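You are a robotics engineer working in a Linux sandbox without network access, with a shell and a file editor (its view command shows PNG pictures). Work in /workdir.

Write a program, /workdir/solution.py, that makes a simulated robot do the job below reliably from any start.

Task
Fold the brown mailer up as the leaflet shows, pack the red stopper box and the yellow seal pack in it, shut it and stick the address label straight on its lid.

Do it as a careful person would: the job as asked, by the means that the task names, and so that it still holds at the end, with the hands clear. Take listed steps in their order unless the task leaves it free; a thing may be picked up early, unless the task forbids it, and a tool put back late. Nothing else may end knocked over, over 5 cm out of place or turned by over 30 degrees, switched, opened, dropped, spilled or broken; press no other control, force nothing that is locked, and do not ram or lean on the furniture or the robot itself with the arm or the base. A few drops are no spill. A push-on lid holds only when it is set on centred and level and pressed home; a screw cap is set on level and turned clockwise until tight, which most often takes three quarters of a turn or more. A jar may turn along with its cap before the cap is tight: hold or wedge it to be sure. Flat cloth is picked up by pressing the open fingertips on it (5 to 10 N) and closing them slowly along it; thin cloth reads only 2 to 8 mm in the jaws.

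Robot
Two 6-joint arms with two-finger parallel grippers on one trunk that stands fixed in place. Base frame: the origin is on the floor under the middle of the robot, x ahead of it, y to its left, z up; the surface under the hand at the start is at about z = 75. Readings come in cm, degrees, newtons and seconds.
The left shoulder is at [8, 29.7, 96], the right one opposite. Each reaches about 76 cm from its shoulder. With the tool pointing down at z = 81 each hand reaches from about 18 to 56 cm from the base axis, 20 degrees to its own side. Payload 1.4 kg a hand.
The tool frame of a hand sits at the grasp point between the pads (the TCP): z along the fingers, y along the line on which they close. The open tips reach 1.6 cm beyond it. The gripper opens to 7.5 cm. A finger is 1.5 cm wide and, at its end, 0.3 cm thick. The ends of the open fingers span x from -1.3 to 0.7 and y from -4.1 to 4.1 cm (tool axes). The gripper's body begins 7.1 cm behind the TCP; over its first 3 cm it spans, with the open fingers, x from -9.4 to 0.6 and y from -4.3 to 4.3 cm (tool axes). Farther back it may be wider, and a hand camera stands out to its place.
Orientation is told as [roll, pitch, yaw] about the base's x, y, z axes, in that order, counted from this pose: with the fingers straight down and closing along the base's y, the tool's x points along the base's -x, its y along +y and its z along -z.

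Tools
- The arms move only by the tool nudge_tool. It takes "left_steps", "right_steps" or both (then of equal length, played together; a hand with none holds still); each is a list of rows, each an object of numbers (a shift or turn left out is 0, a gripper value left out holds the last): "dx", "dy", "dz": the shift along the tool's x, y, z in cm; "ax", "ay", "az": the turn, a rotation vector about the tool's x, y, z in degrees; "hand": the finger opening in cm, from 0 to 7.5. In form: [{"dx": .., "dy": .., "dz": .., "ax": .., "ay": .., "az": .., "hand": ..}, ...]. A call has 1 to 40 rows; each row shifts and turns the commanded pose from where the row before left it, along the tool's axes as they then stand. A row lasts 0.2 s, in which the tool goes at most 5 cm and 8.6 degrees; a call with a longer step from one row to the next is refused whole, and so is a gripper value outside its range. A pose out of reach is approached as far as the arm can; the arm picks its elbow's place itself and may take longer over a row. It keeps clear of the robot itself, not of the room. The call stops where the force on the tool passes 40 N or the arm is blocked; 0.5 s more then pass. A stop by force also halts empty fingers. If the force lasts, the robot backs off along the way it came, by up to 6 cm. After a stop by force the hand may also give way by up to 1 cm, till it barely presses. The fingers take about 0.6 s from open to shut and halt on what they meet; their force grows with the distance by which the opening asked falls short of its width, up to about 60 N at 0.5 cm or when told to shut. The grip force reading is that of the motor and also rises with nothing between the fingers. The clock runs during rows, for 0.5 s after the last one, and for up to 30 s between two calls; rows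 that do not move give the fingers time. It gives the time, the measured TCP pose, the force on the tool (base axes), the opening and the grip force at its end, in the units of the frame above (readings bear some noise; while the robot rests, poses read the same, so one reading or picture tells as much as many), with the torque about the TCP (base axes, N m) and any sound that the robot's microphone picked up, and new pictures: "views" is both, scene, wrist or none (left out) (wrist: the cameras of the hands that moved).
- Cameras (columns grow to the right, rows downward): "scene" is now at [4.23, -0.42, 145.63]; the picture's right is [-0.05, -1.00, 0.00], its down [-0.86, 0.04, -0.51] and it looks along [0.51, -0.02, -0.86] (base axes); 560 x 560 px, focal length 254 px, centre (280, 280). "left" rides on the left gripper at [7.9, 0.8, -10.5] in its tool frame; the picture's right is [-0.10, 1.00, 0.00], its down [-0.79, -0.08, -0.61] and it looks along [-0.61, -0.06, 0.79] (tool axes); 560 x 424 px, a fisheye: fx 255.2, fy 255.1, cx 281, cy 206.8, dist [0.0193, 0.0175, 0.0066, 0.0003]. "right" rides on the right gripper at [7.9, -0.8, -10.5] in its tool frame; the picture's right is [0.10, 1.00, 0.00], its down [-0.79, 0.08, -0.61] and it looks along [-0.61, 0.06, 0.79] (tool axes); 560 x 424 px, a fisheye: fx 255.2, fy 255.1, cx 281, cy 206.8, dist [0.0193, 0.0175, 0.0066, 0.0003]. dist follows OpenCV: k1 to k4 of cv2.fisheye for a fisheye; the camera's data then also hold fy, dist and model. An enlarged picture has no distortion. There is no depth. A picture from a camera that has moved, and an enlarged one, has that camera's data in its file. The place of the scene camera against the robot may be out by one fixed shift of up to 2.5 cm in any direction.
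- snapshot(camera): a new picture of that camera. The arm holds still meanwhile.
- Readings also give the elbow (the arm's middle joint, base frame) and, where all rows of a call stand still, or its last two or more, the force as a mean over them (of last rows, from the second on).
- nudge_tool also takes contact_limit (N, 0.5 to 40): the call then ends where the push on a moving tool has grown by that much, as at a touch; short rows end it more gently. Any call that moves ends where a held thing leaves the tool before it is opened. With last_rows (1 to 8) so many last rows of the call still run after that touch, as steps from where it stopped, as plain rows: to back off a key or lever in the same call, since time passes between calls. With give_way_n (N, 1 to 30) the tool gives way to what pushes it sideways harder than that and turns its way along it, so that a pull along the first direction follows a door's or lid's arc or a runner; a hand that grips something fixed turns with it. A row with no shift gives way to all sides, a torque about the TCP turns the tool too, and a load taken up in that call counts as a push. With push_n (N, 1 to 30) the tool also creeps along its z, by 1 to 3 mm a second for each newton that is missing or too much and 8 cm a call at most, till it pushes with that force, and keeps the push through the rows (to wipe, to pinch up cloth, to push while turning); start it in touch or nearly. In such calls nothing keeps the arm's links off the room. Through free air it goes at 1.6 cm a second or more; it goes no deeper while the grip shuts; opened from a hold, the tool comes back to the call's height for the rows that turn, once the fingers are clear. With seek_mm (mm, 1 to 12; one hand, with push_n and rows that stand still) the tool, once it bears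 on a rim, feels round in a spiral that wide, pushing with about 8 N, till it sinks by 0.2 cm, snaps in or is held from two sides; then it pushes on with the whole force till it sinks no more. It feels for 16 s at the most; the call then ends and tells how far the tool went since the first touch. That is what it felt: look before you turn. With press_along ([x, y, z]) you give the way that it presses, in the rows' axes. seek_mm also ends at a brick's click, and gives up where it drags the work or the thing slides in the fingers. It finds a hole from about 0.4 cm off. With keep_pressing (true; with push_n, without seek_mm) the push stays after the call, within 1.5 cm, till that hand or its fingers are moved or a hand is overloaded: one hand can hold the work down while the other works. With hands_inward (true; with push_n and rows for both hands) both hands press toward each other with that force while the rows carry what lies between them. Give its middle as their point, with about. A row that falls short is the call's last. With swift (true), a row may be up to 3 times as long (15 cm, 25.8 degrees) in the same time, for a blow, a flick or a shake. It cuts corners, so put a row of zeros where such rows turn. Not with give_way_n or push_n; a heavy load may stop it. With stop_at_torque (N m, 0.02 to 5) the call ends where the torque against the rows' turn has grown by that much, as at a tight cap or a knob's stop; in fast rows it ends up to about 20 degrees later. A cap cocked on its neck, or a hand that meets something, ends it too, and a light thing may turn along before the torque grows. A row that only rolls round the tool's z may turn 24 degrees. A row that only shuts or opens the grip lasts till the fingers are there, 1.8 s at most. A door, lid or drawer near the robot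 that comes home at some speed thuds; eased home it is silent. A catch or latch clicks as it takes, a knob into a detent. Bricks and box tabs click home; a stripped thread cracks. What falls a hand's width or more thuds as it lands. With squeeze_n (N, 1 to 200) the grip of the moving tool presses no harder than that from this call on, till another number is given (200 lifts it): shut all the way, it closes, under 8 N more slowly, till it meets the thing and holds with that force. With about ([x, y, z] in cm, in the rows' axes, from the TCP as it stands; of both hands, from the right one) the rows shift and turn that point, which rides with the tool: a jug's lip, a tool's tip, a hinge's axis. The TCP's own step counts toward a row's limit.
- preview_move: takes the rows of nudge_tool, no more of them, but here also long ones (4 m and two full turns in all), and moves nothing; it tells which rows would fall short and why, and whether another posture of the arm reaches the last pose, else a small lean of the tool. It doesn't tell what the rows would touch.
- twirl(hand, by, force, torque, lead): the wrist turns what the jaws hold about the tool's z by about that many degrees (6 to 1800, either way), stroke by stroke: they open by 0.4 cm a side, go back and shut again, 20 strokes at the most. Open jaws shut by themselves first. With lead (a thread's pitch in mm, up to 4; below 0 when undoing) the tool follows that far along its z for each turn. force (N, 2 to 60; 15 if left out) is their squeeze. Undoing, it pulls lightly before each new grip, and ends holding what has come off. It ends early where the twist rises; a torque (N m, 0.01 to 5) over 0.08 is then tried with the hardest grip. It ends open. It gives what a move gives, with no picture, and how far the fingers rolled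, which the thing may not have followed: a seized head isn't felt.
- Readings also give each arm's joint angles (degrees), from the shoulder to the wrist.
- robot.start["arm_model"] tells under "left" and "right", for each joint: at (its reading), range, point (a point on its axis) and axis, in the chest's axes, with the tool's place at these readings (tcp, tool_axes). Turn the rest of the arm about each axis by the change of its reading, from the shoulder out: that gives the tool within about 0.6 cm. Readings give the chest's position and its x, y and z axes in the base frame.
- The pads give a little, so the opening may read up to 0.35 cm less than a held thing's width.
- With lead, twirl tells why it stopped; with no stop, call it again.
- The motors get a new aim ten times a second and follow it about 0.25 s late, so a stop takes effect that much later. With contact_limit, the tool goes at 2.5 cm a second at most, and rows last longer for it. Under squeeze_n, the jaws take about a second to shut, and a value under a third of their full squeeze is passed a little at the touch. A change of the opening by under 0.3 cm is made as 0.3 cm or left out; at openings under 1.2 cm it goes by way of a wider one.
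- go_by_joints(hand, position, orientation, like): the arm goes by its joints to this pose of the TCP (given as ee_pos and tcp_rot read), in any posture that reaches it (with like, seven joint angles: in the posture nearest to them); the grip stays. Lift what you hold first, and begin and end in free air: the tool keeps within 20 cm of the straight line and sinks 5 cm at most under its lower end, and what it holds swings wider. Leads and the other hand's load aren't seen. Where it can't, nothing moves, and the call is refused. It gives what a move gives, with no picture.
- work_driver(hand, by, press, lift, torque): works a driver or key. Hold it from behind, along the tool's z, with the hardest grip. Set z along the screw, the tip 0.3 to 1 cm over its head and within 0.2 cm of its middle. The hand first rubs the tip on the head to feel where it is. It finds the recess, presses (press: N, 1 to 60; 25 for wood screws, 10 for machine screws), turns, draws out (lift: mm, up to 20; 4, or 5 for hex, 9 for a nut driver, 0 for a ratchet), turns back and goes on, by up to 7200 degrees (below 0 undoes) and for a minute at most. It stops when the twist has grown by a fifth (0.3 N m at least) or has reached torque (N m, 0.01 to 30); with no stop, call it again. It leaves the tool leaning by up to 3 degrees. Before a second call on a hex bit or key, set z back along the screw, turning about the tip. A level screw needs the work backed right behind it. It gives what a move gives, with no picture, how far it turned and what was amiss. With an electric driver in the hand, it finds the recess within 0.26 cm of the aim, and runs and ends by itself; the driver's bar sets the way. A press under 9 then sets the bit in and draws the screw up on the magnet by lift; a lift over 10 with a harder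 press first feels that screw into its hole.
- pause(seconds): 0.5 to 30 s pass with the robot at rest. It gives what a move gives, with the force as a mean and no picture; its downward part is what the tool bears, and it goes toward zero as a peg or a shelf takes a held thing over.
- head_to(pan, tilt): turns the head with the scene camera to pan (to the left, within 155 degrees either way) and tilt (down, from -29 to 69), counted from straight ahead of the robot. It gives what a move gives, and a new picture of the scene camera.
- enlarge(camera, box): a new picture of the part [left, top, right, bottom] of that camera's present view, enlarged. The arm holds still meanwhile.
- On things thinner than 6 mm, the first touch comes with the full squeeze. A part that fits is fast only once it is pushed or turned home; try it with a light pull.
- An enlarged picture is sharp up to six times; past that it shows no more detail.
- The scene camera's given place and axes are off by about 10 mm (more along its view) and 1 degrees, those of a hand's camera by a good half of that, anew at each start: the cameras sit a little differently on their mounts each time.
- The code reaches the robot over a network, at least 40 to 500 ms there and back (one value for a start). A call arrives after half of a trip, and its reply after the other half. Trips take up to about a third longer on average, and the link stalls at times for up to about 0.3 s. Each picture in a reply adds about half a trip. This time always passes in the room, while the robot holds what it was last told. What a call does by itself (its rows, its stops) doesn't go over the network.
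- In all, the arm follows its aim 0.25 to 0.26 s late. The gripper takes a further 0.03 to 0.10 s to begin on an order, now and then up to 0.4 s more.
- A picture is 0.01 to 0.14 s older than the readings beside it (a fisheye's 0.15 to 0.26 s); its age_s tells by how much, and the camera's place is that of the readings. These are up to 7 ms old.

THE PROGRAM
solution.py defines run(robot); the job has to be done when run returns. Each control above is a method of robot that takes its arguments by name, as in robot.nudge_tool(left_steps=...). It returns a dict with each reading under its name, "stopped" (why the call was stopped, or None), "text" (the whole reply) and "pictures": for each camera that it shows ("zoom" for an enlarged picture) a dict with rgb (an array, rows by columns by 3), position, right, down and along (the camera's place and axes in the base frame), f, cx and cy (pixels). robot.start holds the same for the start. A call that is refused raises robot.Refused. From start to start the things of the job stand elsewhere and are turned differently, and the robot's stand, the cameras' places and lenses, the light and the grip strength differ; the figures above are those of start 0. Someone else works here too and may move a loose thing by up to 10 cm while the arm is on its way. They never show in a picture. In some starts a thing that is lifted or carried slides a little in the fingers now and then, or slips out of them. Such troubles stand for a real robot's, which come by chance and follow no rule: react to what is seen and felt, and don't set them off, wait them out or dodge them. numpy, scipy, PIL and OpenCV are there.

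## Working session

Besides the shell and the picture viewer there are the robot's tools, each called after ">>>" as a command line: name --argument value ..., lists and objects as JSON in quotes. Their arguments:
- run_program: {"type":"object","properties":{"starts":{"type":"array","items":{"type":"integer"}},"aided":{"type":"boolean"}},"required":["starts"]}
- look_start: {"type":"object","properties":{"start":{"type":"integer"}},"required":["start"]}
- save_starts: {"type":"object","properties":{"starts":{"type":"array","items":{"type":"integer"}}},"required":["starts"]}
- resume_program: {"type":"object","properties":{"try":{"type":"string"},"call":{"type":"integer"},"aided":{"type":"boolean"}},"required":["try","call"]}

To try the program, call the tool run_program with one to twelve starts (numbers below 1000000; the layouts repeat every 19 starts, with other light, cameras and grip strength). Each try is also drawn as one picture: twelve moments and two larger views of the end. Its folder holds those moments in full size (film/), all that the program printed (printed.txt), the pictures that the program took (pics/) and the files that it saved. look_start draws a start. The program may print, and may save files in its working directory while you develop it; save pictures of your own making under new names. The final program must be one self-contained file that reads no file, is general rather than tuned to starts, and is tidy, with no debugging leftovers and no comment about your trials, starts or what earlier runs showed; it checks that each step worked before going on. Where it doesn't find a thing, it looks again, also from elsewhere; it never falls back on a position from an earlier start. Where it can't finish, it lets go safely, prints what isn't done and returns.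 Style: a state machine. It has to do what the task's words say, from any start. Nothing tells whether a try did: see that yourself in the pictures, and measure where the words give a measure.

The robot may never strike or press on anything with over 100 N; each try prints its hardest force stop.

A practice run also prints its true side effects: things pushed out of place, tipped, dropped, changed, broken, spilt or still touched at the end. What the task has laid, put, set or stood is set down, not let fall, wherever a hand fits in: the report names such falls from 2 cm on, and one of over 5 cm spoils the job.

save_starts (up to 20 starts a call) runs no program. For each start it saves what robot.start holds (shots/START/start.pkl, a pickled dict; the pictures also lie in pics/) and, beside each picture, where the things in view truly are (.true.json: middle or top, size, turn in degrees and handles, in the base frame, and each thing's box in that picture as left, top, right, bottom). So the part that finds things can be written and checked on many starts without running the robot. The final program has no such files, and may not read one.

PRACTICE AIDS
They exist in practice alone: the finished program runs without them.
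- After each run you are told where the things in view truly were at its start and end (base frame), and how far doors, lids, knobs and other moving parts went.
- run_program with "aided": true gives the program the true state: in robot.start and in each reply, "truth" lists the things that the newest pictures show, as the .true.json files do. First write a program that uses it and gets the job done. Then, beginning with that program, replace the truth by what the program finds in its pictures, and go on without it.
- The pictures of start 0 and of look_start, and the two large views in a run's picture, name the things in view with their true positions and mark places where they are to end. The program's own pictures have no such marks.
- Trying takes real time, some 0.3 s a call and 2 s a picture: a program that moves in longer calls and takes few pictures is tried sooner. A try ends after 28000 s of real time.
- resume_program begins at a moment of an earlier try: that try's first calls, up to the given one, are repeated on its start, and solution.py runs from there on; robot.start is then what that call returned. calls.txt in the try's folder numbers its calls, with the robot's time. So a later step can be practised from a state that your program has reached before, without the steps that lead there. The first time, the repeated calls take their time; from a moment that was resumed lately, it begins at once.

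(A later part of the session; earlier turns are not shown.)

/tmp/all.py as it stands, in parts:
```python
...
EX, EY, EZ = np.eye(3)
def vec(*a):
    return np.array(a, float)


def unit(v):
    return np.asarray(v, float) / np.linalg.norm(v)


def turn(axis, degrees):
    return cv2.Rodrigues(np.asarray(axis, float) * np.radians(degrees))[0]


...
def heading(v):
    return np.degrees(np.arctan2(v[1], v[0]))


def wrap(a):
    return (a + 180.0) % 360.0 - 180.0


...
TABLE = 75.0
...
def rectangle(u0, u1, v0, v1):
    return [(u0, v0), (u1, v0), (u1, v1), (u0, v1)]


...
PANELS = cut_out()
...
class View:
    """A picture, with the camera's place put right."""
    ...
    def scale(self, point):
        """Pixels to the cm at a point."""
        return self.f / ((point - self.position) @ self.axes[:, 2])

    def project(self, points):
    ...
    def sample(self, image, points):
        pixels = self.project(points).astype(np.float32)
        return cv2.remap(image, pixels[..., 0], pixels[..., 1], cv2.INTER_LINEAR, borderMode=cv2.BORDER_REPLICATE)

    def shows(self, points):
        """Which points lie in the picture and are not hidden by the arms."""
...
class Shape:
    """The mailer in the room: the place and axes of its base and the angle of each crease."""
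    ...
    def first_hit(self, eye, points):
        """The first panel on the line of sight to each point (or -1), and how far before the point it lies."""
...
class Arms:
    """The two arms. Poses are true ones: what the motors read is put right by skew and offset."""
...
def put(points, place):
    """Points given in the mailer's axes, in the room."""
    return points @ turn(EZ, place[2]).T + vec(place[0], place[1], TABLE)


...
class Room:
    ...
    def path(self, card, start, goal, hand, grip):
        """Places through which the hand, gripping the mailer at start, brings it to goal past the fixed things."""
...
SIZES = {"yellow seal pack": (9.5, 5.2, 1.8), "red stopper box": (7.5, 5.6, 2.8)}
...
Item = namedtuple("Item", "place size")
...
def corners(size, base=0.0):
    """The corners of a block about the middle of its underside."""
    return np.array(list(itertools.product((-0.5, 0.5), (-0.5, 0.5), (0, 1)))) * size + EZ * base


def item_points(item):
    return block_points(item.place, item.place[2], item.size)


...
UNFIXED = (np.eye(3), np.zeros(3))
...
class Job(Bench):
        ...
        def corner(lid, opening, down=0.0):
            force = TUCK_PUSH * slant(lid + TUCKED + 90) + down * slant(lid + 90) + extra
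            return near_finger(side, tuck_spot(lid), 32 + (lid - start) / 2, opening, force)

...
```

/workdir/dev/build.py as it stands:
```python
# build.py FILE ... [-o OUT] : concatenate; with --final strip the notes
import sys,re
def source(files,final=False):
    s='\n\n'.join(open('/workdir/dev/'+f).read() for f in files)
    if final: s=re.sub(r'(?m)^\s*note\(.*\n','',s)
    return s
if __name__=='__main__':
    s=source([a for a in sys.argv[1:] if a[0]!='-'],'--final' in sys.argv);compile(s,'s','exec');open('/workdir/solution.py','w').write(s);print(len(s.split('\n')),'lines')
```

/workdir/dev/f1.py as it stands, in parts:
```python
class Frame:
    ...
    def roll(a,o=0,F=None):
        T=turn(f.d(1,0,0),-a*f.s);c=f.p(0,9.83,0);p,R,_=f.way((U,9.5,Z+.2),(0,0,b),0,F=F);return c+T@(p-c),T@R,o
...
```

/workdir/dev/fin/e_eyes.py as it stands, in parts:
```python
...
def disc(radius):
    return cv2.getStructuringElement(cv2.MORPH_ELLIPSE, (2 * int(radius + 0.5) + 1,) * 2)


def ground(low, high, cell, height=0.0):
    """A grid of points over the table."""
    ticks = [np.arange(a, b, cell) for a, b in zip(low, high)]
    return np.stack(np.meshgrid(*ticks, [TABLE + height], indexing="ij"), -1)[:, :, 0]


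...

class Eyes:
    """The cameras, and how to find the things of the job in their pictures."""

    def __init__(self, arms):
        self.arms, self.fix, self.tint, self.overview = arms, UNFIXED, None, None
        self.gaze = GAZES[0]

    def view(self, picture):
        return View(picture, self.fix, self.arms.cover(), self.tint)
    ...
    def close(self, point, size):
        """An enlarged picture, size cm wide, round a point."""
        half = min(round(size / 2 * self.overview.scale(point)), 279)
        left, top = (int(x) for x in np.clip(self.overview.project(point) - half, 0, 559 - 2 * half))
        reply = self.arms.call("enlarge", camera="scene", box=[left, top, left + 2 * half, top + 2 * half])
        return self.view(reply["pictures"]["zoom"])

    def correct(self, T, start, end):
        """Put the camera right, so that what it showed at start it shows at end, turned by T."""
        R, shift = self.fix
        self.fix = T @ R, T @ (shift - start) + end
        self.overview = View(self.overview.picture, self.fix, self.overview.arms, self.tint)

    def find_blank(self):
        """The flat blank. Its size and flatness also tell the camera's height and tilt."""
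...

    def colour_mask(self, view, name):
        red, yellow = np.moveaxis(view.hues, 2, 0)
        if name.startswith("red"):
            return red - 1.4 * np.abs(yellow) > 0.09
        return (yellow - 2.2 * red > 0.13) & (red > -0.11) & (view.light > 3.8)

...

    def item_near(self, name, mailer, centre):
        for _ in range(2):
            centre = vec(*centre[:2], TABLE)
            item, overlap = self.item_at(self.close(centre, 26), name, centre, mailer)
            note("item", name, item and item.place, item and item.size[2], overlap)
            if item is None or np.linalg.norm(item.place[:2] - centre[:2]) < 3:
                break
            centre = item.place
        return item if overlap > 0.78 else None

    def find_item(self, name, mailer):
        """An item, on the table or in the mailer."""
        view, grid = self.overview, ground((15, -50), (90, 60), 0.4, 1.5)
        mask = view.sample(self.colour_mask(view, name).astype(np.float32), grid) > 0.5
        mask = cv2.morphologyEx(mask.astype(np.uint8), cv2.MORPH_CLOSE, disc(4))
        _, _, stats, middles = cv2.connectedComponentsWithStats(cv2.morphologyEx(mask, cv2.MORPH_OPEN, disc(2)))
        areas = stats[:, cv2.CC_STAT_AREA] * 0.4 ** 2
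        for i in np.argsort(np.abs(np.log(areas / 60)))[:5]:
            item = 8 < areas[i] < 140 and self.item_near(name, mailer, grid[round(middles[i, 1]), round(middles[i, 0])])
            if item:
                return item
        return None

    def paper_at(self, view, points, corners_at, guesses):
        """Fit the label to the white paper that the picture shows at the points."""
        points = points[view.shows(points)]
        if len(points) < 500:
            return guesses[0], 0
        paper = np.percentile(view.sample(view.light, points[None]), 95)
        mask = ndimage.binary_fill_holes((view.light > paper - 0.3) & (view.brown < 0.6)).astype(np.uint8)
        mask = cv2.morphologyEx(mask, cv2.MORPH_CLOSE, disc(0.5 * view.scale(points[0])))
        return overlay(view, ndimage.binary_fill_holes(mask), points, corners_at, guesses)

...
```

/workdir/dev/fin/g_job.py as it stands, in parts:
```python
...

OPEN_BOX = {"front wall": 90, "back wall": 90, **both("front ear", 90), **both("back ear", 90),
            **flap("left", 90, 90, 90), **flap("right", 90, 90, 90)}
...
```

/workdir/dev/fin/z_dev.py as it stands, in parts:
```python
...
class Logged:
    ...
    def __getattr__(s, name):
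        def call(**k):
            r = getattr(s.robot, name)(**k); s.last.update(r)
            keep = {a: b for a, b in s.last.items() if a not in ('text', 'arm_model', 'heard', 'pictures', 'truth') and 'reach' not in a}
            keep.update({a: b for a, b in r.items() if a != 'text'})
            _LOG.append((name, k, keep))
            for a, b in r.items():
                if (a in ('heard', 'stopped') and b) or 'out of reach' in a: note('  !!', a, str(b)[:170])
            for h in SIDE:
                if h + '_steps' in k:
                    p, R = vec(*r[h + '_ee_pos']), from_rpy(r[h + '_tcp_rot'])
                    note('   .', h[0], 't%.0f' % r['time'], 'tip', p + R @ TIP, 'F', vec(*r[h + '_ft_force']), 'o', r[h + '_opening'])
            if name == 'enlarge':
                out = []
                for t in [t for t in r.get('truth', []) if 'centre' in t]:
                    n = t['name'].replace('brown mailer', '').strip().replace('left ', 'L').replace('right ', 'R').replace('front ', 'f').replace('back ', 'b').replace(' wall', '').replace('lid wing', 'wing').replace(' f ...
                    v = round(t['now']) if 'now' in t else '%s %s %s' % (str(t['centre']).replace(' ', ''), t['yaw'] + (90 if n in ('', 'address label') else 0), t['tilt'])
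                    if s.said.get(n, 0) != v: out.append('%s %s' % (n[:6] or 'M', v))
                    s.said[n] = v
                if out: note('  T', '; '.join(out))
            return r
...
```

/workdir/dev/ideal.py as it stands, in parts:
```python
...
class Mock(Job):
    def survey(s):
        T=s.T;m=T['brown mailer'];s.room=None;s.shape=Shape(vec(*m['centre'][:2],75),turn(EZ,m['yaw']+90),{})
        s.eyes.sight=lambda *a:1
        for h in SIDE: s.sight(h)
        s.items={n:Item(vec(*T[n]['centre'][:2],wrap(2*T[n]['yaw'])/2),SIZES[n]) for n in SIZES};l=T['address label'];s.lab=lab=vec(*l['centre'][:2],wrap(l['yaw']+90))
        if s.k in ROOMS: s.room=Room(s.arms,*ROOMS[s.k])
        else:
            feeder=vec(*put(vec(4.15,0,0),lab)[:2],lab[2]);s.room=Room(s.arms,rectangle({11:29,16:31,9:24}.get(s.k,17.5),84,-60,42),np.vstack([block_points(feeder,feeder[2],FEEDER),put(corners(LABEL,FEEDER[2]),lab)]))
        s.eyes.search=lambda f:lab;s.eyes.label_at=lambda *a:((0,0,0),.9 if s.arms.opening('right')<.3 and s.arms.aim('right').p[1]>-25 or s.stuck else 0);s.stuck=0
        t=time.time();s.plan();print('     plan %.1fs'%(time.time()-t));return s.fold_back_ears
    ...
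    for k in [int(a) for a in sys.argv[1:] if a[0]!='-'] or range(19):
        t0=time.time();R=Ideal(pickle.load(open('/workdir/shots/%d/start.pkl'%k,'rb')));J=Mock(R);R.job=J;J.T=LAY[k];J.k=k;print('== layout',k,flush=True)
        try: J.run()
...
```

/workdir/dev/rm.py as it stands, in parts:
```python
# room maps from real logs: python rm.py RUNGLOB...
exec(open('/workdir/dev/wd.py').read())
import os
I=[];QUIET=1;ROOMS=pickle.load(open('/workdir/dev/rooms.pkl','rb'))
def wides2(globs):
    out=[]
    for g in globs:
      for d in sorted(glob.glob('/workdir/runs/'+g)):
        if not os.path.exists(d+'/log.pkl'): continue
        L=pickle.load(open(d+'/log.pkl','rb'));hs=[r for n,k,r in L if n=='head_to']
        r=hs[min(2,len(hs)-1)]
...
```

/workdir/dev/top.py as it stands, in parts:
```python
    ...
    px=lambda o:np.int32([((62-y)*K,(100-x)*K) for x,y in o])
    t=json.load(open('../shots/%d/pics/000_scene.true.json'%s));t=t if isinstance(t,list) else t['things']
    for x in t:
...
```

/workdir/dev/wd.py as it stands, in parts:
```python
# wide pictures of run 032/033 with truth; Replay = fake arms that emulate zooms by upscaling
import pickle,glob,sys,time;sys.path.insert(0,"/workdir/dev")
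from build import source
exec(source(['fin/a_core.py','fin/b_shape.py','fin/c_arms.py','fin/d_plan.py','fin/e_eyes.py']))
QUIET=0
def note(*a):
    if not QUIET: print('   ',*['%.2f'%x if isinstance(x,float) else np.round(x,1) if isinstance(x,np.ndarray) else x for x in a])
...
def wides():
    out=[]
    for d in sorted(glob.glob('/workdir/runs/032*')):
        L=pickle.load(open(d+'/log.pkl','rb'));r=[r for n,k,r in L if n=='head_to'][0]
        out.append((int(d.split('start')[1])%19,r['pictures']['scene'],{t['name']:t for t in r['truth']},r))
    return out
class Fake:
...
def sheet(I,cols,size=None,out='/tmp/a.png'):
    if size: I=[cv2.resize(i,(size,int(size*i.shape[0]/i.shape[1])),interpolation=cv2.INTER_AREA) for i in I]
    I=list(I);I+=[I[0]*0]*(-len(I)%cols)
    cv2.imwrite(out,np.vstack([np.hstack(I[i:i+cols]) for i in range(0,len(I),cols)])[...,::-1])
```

View /tmp/a.png

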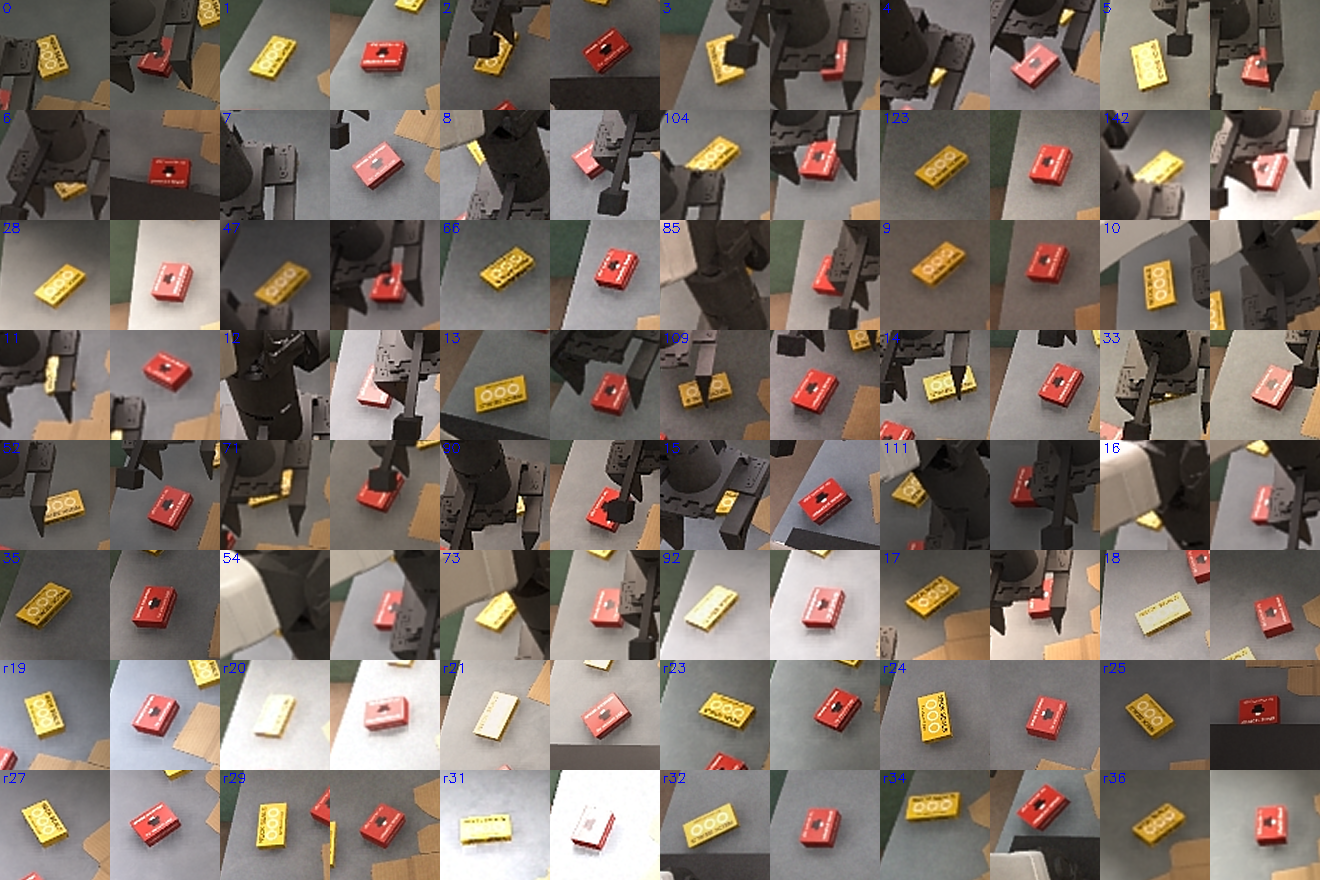

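```bash
cd /workdir/dev; cat > mkset.py <<'E'
# test set for the item finder: wide and enlarged pictures with truth -> /tmp/items.pkl
exec(open('/workdir/dev/wd.py').read())
import json,os
W,Z=[],[]
def shape_of(T):
    m=T.get('brown mailer')
    if not m: return None
    ang={n.replace('brown mailer ',''):t['now'] for n,t in T.items() if 'now' in t and n.replace('brown mailer ','') in PANELS}
    return (vec(*m['centre'][:2],75),turn(EZ,m['yaw']+90),ang)
def slim(r): return {k:v for k,v in r.items() if k not in('pictures','truth','text','arm_model')}
for d in sorted(glob.glob('/workdir/runs/0[3-9]*')):
    if not os.path.exists(d+'/log.pkl'): continue
    try: L=pickle.load(open(d+'/log.pkl','rb'))
    except Exception: continue
    wide=None;K={};name=d.split('/')[-1];nw=0
    for i,(n,k,r) in enumerate(L):
        if 'truth' not in r: continue
        K.update({t['name']:t for t in r['truth']})
        if n=='head_to':
            wide=r['pictures']['scene'];nw+=1
            if nw==1 or nw>2: W.append((name,i,slim(r),wide,dict(K),shape_of(K)))
        if n=='enlarge' and wide is not None:
            p=r['pictures']['zoom'];V=View(p,UNFIXED,tint=(np.zeros(2),1))
            for it in SIZES:
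                if it in K:
                    c=vec(*K[it]['centre'])
                    if np.linalg.norm(V.project(c)-280)<130 and 24<560/V.scale(c)<28 and c[2]<79: Z.append((name,i,slim(r),wide,p,it,dict(K),shape_of(K)))
for d in sorted(glob.glob('/workdir/shots/*')):
    s=pickle.load(open(d+'/start.pkl','rb'));T={t['name']:t for t in json.load(open(d+'/pics/000_scene.true.json'))['things']}
    W.append(('shot'+d.split('/')[-1],0,slim(s),s['pictures']['scene'],T,shape_of(T)))
pickle.dump((W,Z),open('/tmp/items.pkl','wb'));print(len(W),len(Z))
seen={}
for z in Z: seen.setdefault((z[0],z[5]),z)
I=[]
for (n,it),z in seen.items():
    V=View(z[4],UNFIXED,tint=(np.zeros(2),1));c=vec(*z[6][it]['centre']);px=V.project(c).astype(int)
    lum=z[4]['rgb'][px[1]-25:px[1]+25,px[0]-25:px[0]+25,2].mean()
    im=z[4]['rgb'].copy();cv2.putText(im,n,(5,35),0,1.2,(0,0,255),2);I.append((lum,im))
I.sort(key=lambda x:-x[0]);print(len(I));sheet([i for _,i in I[:12]],4,330)
E
rm -f /tmp/a.png; time python mkset.py
```

```text
Traceback (most recent call last):
  File "/workdir/dev/mkset.py", line 16, in <module>
    for i,(n,k,r) in enumerate(L):
          ^^^^^^^
ValueError: too many values to unpack (expected 3)

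real	0m1.774s
user	0m1.002s
sys	0m0.161s
```

View /tmp/a.png

```text
The path /tmp/a.png does not exist. Please provide a valid path.
```

```bash
cd /workdir/dev; sed -i 's/    for i,(n,k,r) in enumerate(L):/    if not L or len(L[0])!=3: continue\n    for i,(n,k,r) in enumerate(L):/' mkset.py; rm -f /tmp/a.png; time python mkset.py
```

```text
210 310
47
real	0m49.855s
user	0m33.835s
sys	0m4.158s
```

View /tmp/a.png

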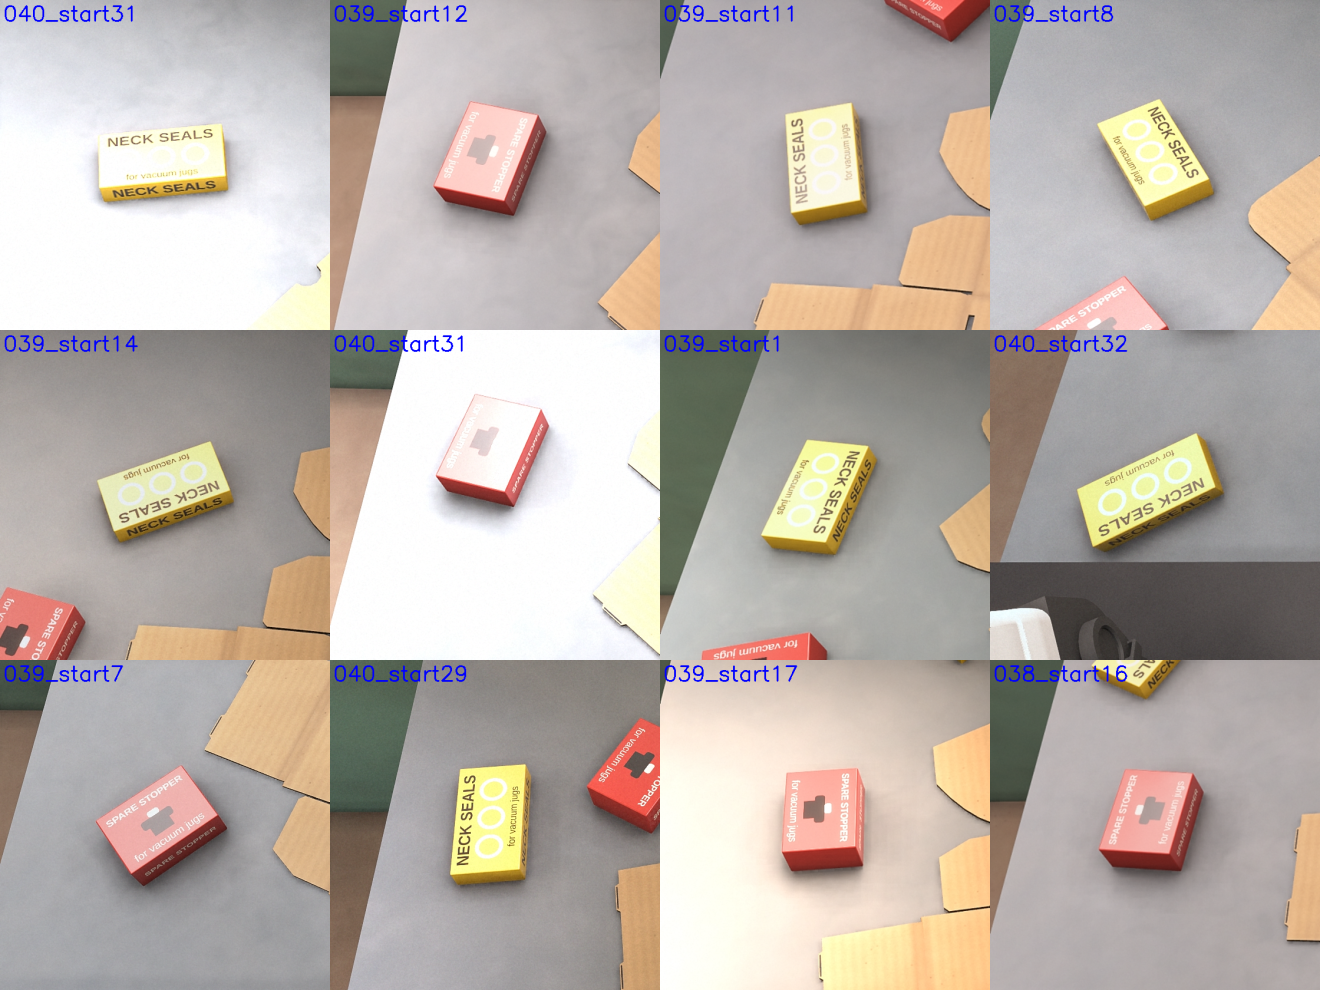

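```bash
cd /workdir/dev; cp -r fin fin_040; python - <<'E'
s=open('fin/e_eyes.py').read()
a=s.index("    def colour_mask(self, view, name):");b=s.index("    def paper_at(")
new='''    def item_near(self, name, mailer, centre):
        for _ in range(2):
            item, worth = Patch(self.close(vec(*centre[:2], TABLE), 26), name, centre, mailer).fit((0.4, 0.2, 0.1))
            note("item", name, item.place, item.size[2], worth)
            if worth < 0.4 or np.abs(item.place[:2] - centre[:2]).max() < 4:
                break
            centre = item.place
        return item if worth > 0.6 else None

    def find_item(self, name, mailer):
        """An item, on the table or in the mailer."""
        view, grid = self.overview, ground((15, -50), (90, 60), 0.5, 1)
        colour = view.sample(colour_of(view, name), grid) * in_sight(view, grid, mailer, 0.75)
        blobs = ndimage.gaussian_filter(colour, 3) - 1.5 * ndimage.gaussian_filter(colour, 12)
        peaks = (blobs == ndimage.maximum_filter(blobs, 17)) & (blobs > 0.01)
        fits = [Patch(view, name, spot, mailer).fit((0.4,)) for spot in grid[peaks][np.argsort(-blobs[peaks])[:5]]]
        for guess, worth in sorted(fits, key=lambda fit: -fit[1])[:3]:
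            item = worth > 0.25 and self.item_near(name, mailer, guess.place)
            if item:
                return item
        return None

'''
s=s[:a]+new+s[b:]
a=s.index("class Eyes:")
s=s[:a]+'''def colour_of(view, name):
    """How much each pixel has the item's colour, from 0 to 1."""
    red, yellow = np.moveaxis(view.hues, 2, 0)
    if name.startswith("red"):
        return np.clip((red - 1.2 * np.abs(yellow) - 0.03) / 0.25, 0, 1)
    return np.clip((yellow - 1.6 * np.abs(red) - 0.03) / 0.25, 0, 1)


def in_sight(view, grid, mailer, depth=0.0):
    """Where neither the robot nor the mailer hides a grid of points, nor lies within depth behind it."""
    points = grid.reshape(-1, 3)
    return (view.shows(points) & (mailer.first_hit(view.position, points)[1] < -depth)).reshape(grid.shape[:2])


class Patch:
    """The piece of a picture round a spot where an item may be.

    Glare can turn an item's top white, so it is known by its outline and by the colour of its sides.
    """
    CELL, HALF = 0.1, 14

    def __init__(self, view, name, centre, mailer):
        grid = ground(centre[:2] - self.HALF, centre[:2] + self.HALF - self.CELL / 2, self.CELL, 1)
        self.name, self.centre, self.eye, self.corner = name, vec(*centre[:2], 0), view.position, grid[0, 0]
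        self.logs, self.colour = view.sample(view.logs, grid), view.sample(colour_of(view, name), grid)
        self.seen = np.kron(in_sight(view, grid[2::5, 2::5], mailer), np.ones((5, 5), np.float32))

    def cells(self, points):
        rays = points - self.eye
        spots = self.eye[:2] + rays[..., :2] * (self.corner[2] - self.eye[2]) / rays[..., 2:]
        return tuple(np.clip((spots - self.corner[:2]) / self.CELL + 0.5, 0, len(self.seen) - 1).astype(int).T)

    def likeness(self, size, spots, yaw, width):
        """How much the picture looks like a block with that yaw at each of the spots."""
        outline = np.c_[rectangle(-size[0] / 2, size[0] / 2, -size[1] / 2, size[1] / 2), np.zeros(4)] @ turn(EZ, yaw).T
        sides = [(np.linspace(a, b, int(np.linalg.norm(b - a) / 0.7) + 2)[1:-1], unit(np.cross(b - a, EZ)))
                 for a, b in zip(outline, np.roll(outline, -1, 0))]
        out = np.vstack([np.broadcast_to(normal, points.shape) for points, normal in sides])
        foot = np.vstack([points for points, _ in sides]) + spots[:, None] + EZ * TABLE
        facing = out @ unit(self.eye - self.centre - EZ * TABLE)
        rim, near = foot + np.outer(facing < 0, EZ * size[2]), facing > 0.05

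        def mean(values, cells, weights):
            seen = self.seen[cells].T * weights
            return (values.T * seen).sum(1) / np.maximum(seen.sum(1), 0.6 * weights.sum() + 1e-6)

        def step(points, out):
            inner, outer = self.cells(points - width * out), self.cells(points + width * out)
            change = np.abs(self.logs[inner] - self.logs[outer]).max(2)
            return mean(change / (change + 0.08), outer, np.ones(len(out)))

        wall, beside = self.cells(foot[:, near] + EZ * size[2] / 2), self.cells(rim + (0.3 + width) * out)
        top = self.cells(foot - 0.5 * out + EZ * size[2])
        coloured = 0.7 * mean(self.colour[wall], wall, facing[near]) + 0.3 * mean(self.colour[top], top, np.ones(len(out)))
        return (0.8 * step(rim, out) + 0.2 * step(foot[:, near] + EZ * size[2], out[near])
                - 0.3 * mean(self.colour[beside], beside, np.ones(len(out)))) * (0.5 + 0.5 * np.minimum(coloured / 0.7, 1)) + 0.1 * coloured

    def fit(self, widths):
        """The item, lying flat or on its long side, that suits the picture best, and how well it does."""
        length, breadth, thickness = SIZES[self.name]
        fits = []
        for size, bonus in (((length, breadth, thickness), 0), ((length, thickness, breadth), -0.05)):
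            place, steps, turns = self.centre, np.arange(-5, 5.1, 0.6), np.arange(-90, 90, 10)
            for width in (widths[0], *widths):
                spots = vec(*place[:2], 0) + [(a, b, 0) for a in steps for b in steps]
                worths = np.array([self.likeness(size, spots, place[2] + angle, width) for angle in turns])
                i, j = np.unravel_index(worths.argmax(), worths.shape)
                place = vec(*spots[j, :2], place[2] + turns[i])
                steps, turns = np.linspace(-width, width, 7), np.linspace(-15 * width, 15 * width, 7)
            fits.append((Item(place, size), worths.max() + bonus))
        return max(fits, key=lambda fit: fit[1])


'''+s[a:]
open('fin/e_eyes.py','w').write(s)
E
cat > it.py <<'E'
# item finder test: it.py z|w
exec(open('/workdir/dev/wd.py').read())
W,Z=pickle.load(open('/tmp/items.pkl','rb'));QUIET=1
def eyes(r,wide):
    E=Eyes(Arms(Fake(r,wide)));E.wide();return E
def err(item,t): return np.r_[item.place[:2]-t['centre'][:2],wrap(2*(item.place[2]-t['yaw']))/2]
def draw(V,item,txt):
    im=V.picture['rgb'].copy();c=V.project(put(corners(item.size),item.place))
    for a,b in ((0,2),(2,6),(6,4),(4,0),(1,3),(3,7),(7,5),(5,1)): cv2.line(im,tuple(c[a].astype(int).tolist()),tuple(c[b].astype(int).tolist()),(0,0,255),1)
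    cv2.putText(im,txt,(5,30),0,.9,(0,160,0),2);return im
I=[];t0=time.time()
if sys.argv[1]=='z':
    seen={}
    for z in Z: seen.setdefault((z[0],z[5],tuple(np.round(z[6][z[5]]['centre'])),round(z[7][2].get('back wall',0)/30) if z[7] else 0),z)
    res=[]
    for name,i,r,wide,p,it,K,sh in seen.values():
        E=eyes(r,wide);V=E.view(p);t=K[it];item,w=Patch(V,it,vec(*t['centre'])+(1,-1.5,0),Shape(*sh)).fit((0.4,0.2,0.1))
        other=[n for n in SIZES if n!=it][0];w2=Patch(V,other,vec(*t['centre']),Shape(*sh)).fit((0.4,0.2,0.1))[1]
        res.append((w,w2,name,i,it[:3],err(item,t),item.size[2]));I.append((w,draw(V,item,'%s %.2f'%(name,w))))
    print(len(res),'%.2f s each'%((time.time()-t0)/len(res)/2));res.sort(key=lambda x:x[0])
    for x in res[:10]+[x for x in res[10:] if abs(x[5][:2]).max()>2.5 or abs(x[5][2])>3 or x[6]>3]: print('%.2f %.2f'%x[:2],*x[2:5],np.round(x[5],1),x[6])
    print('median',np.median([x[0] for x in res]),'wrong colour',np.round(sorted(x[1] for x in res)[-6:],2))
    I.sort(key=lambda x:x[0]);sheet([i for _,i in I[:12]],4,330)
else:
    import re
    n=0;ws=[]
    for name,i,r,wide,K,sh in W:
        if not re.match(sys.argv[2],name) or sh is None or (i>3 and len(sys.argv)<4): continue
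        E=eyes(r,wide);B=Shape(*sh)
        if not sh[2] or max(map(abs,sh[2].values()))<3:
            B=E.find_blank() or B
        for it in SIZES:
            if it not in K: continue
            t=K[it];vis=E.overview.shows(item_points(Item(vec(*t['centre'][:2],t['yaw']),SIZES[it]))).mean()
            if vis<0.5: continue
            log=[];note=lambda *a:log.append(a);item=E.find_item(it,B);n+=1;w=[round(a[4],2) for a in log if a[0]=='item']
            if not item or abs(err(item,t)[:2]).max()>3 or abs(err(item,t)[2])>6 or item.size[2]>3 or len(w)>1: print(name,i,it[:3],'%.1f'%vis,item and np.round(err(item,t),1),item and item.size[2],w)
            else: ws.append(w[-1])
    print(n,'%.2f s each'%((time.time()-t0)/n),np.round(np.percentile(ws,(0,5,25,50)),2))
E
rm -f /tmp/a.png; python it.py z
```

```text
82 0.29 s each
0.58 0.30 040_start19 204 yel [-0.1  2.1 -3. ] 1.8
0.69 0.30 040_start25 24 red [ 1.5  1.4 -4. ] 2.8
0.71 0.32 038_start16 24 red [-2.7 -1.6 -1. ] 2.8
0.73 0.33 040_start27 224 yel [2.7 3.5 0. ] 1.8
0.76 0.34 040_start36 244 yel [-2.6 -0.4  2. ] 5.2
0.77 0.29 038_start16 22 yel [-3.7 -1.4  0. ] 1.8
0.78 0.67 040_start24 278 red [ 1.3 -0.4 -4. ] 2.8
0.79 0.31 040_start32 59 red [-0.8  0.6  0. ] 2.8
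0.80 0.26 040_start31 23 yel [-1.1  1.8  0. ] 1.8
0.80 0.30 040_start32 24 red [-0.6  0.6  0. ] 2.8
0.80 0.31 039_start14 83 red [-0.1 -3.5  0. ] 2.8
0.81 0.34 039_start11 22 yel [ 3.1 -0.1  0. ] 1.8
0.84 0.29 039_start14 24 red [ 0.1 -3.3  1. ] 2.8
0.84 0.32 039_start6 22 yel [-2.5 -2.4 -1. ] 1.8
0.87 0.30 039_start14 82 yel [-0.3 -3.   0. ] 1.8
0.91 0.30 039_start14 22 yel [-0.  -2.9  2. ] 1.8
0.91 0.30 039_start3 64 red [-1.3 -2.5 -1. ] 2.8
0.94 0.29 039_start11 73 yel [ 3.2 -0.2  1. ] 1.8
0.94 0.29 040_start34 53 yel [ 4.3  1.2 -1. ] 1.8
0.95 0.34 039_start9 24 red [ 2.6 -0.2 -1. ] 2.8
0.95 0.33 039_start9 60 red [ 2.6 -0.2 -1. ] 2.8
0.96 0.34 039_start11 26 red [ 3.5 -0.   0. ] 2.8
0.98 0.32 040_start34 22 yel [ 4.2  1.2 -1. ] 1.8
0.98 0.31 040_start34 24 red [3.8 1.3 0. ] 2.8
median 0.9227188815476456 wrong colour [0.4  0.45 0.53 0.67 0.99 0.99]
```

View /tmp/a.png

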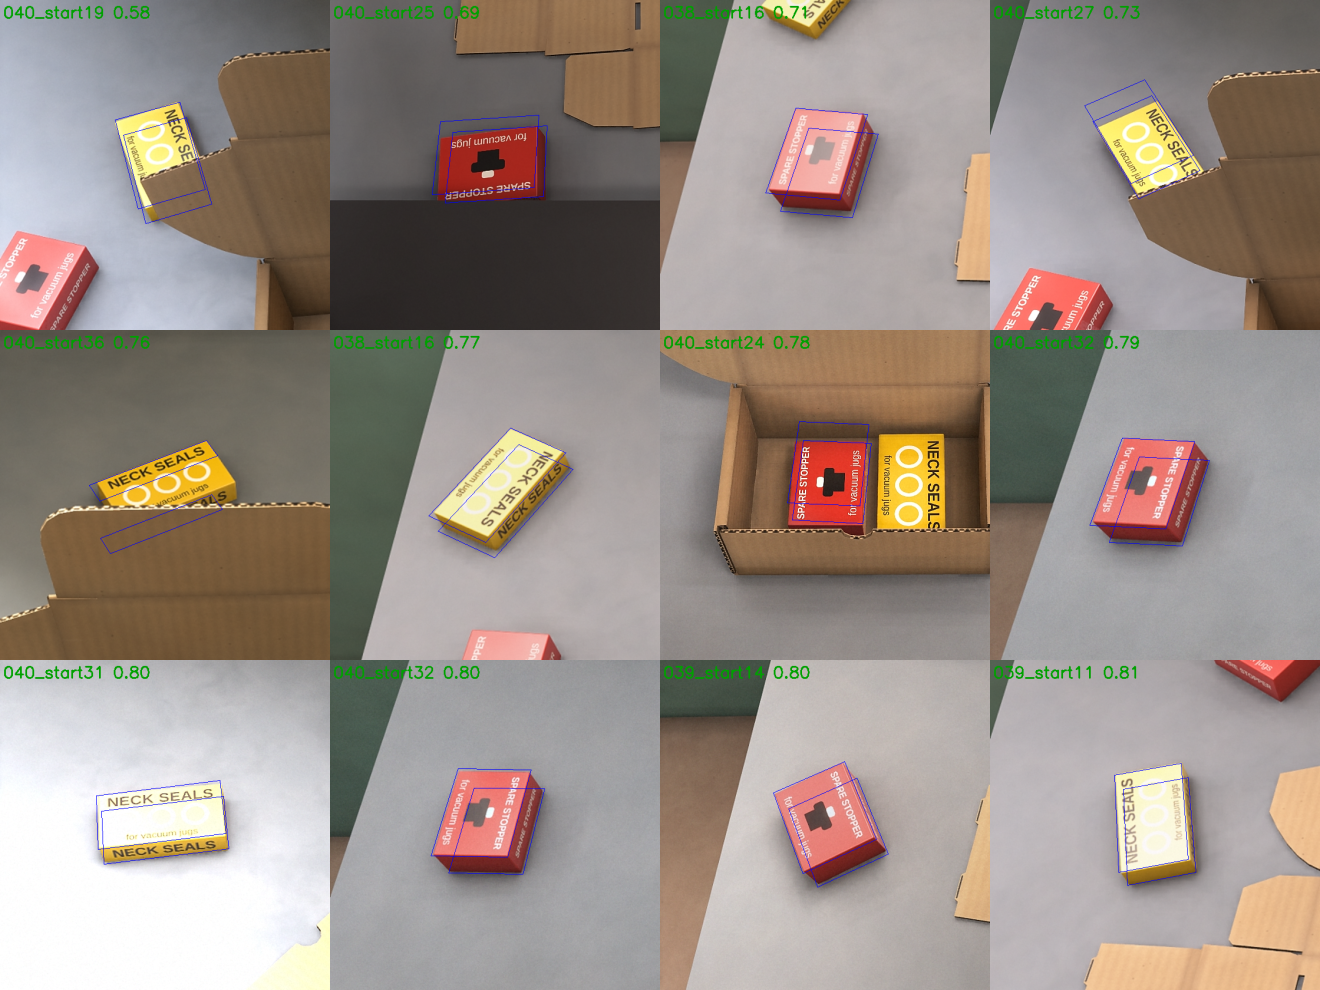

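```bash
cd /workdir/dev; python - <<'E'
s=open('fin/e_eyes.py').read()
a=s.index("class Patch:");b=s.index("class Eyes:")
s=s[:a]+'''class Patch:
    """The piece of a picture round a spot where an item may be.

    Glare can turn an item's top white, so it is known by its outline and by the colour of its sides.
    """
    CELL, HALF = 0.1, 14

    def __init__(self, view, name, centre, mailer):
        grid = ground(centre[:2] - self.HALF, centre[:2] + self.HALF - self.CELL / 2, self.CELL, 1)
        self.name, self.centre, self.eye, self.corner = name, vec(*centre[:2], 0), view.position, grid[0, 0]
        self.logs, self.colour = view.sample(view.logs, grid), view.sample(colour_of(view, name), grid)
        seen = ndimage.binary_erosion(in_sight(view, grid[2::5, 2::5], mailer), border_value=1)
        self.seen = np.kron(seen, np.ones((5, 5), np.float32))
        light = self.logs.mean(2)
        bright = np.clip((light - min(np.median(light) + 0.1, 5.3)) / 0.15, 0, 1)
        self.lid = cv2.morphologyEx(np.maximum(self.colour, bright), cv2.MORPH_CLOSE, disc(5))

    def cells(self, points):
        rays = points - self.eye
        spots = self.eye[:2] + rays[..., :2] * (self.corner[2] - self.eye[2]) / rays[..., 2:]
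        return tuple(np.clip((spots - self.corner[:2]) / self.CELL + 0.5, 0, len(self.seen) - 1).astype(int).T)

    def mean(self, values, cells, weights=1.0):
        """The mean of what is seen, where that is at least half."""
        weights = np.broadcast_to(weights, len(values))
        seen = self.seen[cells].T * weights
        return (values.T * seen).sum(1) / np.maximum(seen.sum(1), 0.5 * weights.sum() + 1e-6)

    def share(self, image, points, weights=1.0):
        cells = self.cells(points)
        return self.mean(image[cells], cells, weights)

    def edge(self, points, across):
        inner, outer = self.cells(points - across), self.cells(points + across)
        change = np.abs(self.logs[inner] - self.logs[outer]).max(2)
        return self.mean(change / (change + 0.08), outer)

    def likeness(self, size, spots, yaw, width):
        """How much the picture looks like a block with that yaw at each of the spots."""
        outline = np.c_[rectangle(-size[0] / 2, size[0] / 2, -size[1] / 2, size[1] / 2), np.zeros(4)] @ turn(EZ, yaw).T
        sides = [(np.linspace(a, b, int(np.linalg.norm(b - a) / 0.7) + 2)[1:-1], unit(np.cross(b - a, EZ)))
                 for a, b in zip(outline, np.roll(outline, -1, 0))]
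        out = np.vstack([np.broadcast_to(normal, points.shape) for points, normal in sides])
        foot, up = np.vstack([points for points, _ in sides]) + spots[:, None] + EZ * TABLE, EZ * size[2]
        facing = out @ unit(self.eye - self.centre - EZ * TABLE)
        rim, near = foot + np.outer(facing < 0, up), facing > 0.05
        edges = 0.8 * self.edge(rim, width * out) + 0.2 * self.edge(foot[:, near] + up, width * out[near])
        inset = foot + up - (0.2 + width) * out
        coloured = np.maximum(self.share(self.colour, foot[:, near] + up / 2, facing[near]), self.share(self.colour, inset))
        return (edges * np.minimum(0.3 + coloured, 1) + 0.5 * (self.share(self.lid, inset) - 1)
                - 0.3 * self.share(self.colour, rim + (0.3 + width) * out))

    def fit(self, widths):
        """The item, lying flat or on its long side, that suits the picture best, and how well it does."""
        length, breadth, thickness = SIZES[self.name]
        fits = []
        for size, bonus in (((length, breadth, thickness), 0), ((length, thickness, breadth), -0.1)):
            place, steps, turns = self.centre, np.arange(-4.8, 5, 0.6), np.arange(-90, 90, 10)
            for width in (widths[0], *widths):
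                spots = vec(*place[:2], 0) + [(a, b, 0) for a in steps for b in steps]
                worths = np.array([self.likeness(size, spots, place[2] + angle, width) for angle in turns])
                worths -= 0.005 * np.linalg.norm(spots - self.centre, axis=1)
                i, j = np.unravel_index(worths.argmax(), worths.shape)
                place = vec(*spots[j, :2], place[2] + turns[i])
                steps, turns = np.linspace(-width, width, 7), np.linspace(-15 * width, 15 * width, 7)
            fits.append((Item(place, size), worths.max() + bonus))
        return max(fits, key=lambda fit: fit[1])


'''+s[b:]
s=s.replace("fit((0.4, 0.2, 0.1))","fit((0.4, 0.25, 0.15))")
open('fin/e_eyes.py','w').write(s)
s=open('it.py').read()
s=s.replace("def eyes(r,wide):\n    E=Eyes(Arms(Fake(r,wide)));E.wide();return E","""import os
FIX=pickle.load(open('/tmp/fix.pkl','rb')) if os.path.exists('/tmp/fix.pkl') else {}
def eyes(r,wide,name):
    if name not in FIX:
        _,_,r0,w0,K,sh=[w for w in W if w[0]==name][0];E=Eyes(Arms(Fake(r0,w0)));E.wide();B=E.find_blank()
        if B and sh: E.correct(turn(EZ,wrap(heading(sh[1][:,0])-heading(B.M[:,0]))),B.origin,sh[0])
        FIX[name]=E.fix,E.tint,B is not None;pickle.dump(FIX,open('/tmp/fix.pkl','wb'))
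    E=Eyes(Arms(Fake(r,wide)));E.fix,E.tint,_=FIX[name];E.wide();return E""")
s=s.replace("eyes(r,wide);","eyes(r,wide,name);").replace("(0.4,0.2,0.1)","(0.4,0.25,0.15)").replace("abs(x[5][:2]).max()>2.5","abs(x[5][:2]).max()>0.9")
s=s.replace("""        if not sh[2] or max(map(abs,sh[2].values()))<3:
            B=E.find_blank() or B
""","""        if not FIX[name][2]: continue
""").replace("abs(err(item,t)[:2]).max()>3","abs(err(item,t)[:2]).max()>1.5")
open('it.py','w').write(s)
E
rm -f /tmp/a.png; python it.py z
```

```text
82 0.35 s each
0.71 -0.02 040_start25 24 red [ 0.1 -0.4 -0.2] 2.8
0.73 0.15 040_start31 23 yel [-1.2  1.6  0.5] 1.8
0.75 -0.22 039_start14 83 red [-0.2 -0.8 -0.2] 2.8
0.75 -0.03 040_start24 256 yel [1.1 0.3 6.8] 1.8
0.76 0.05 039_start6 24 red [ 0.1 -0.4 -2.2] 2.8
0.76 0.05 039_start17 26 red [ 0.1 -0.3  0.2] 2.8
0.79 0.15 040_start31 29 red [-0.6  2.2 -1.5] 2.8
0.79 -0.02 040_start36 39 red [-0.1 -1.4  1. ] 2.8
0.79 -0.03 040_start36 24 red [-0.1 -1.3  1.5] 2.8
0.79 0.11 040_start19 204 yel [-0.3  0.2 -2.8] 1.8
0.83 -0.03 040_start36 70 red [-0.2 -1.2  1.2] 2.8
0.90 0.08 040_start27 242 yel [ 0.9  0.  -2. ] 1.8
median 0.8684546523445191 wrong colour [0.19 0.23 0.3  0.61 0.65 0.68]
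```

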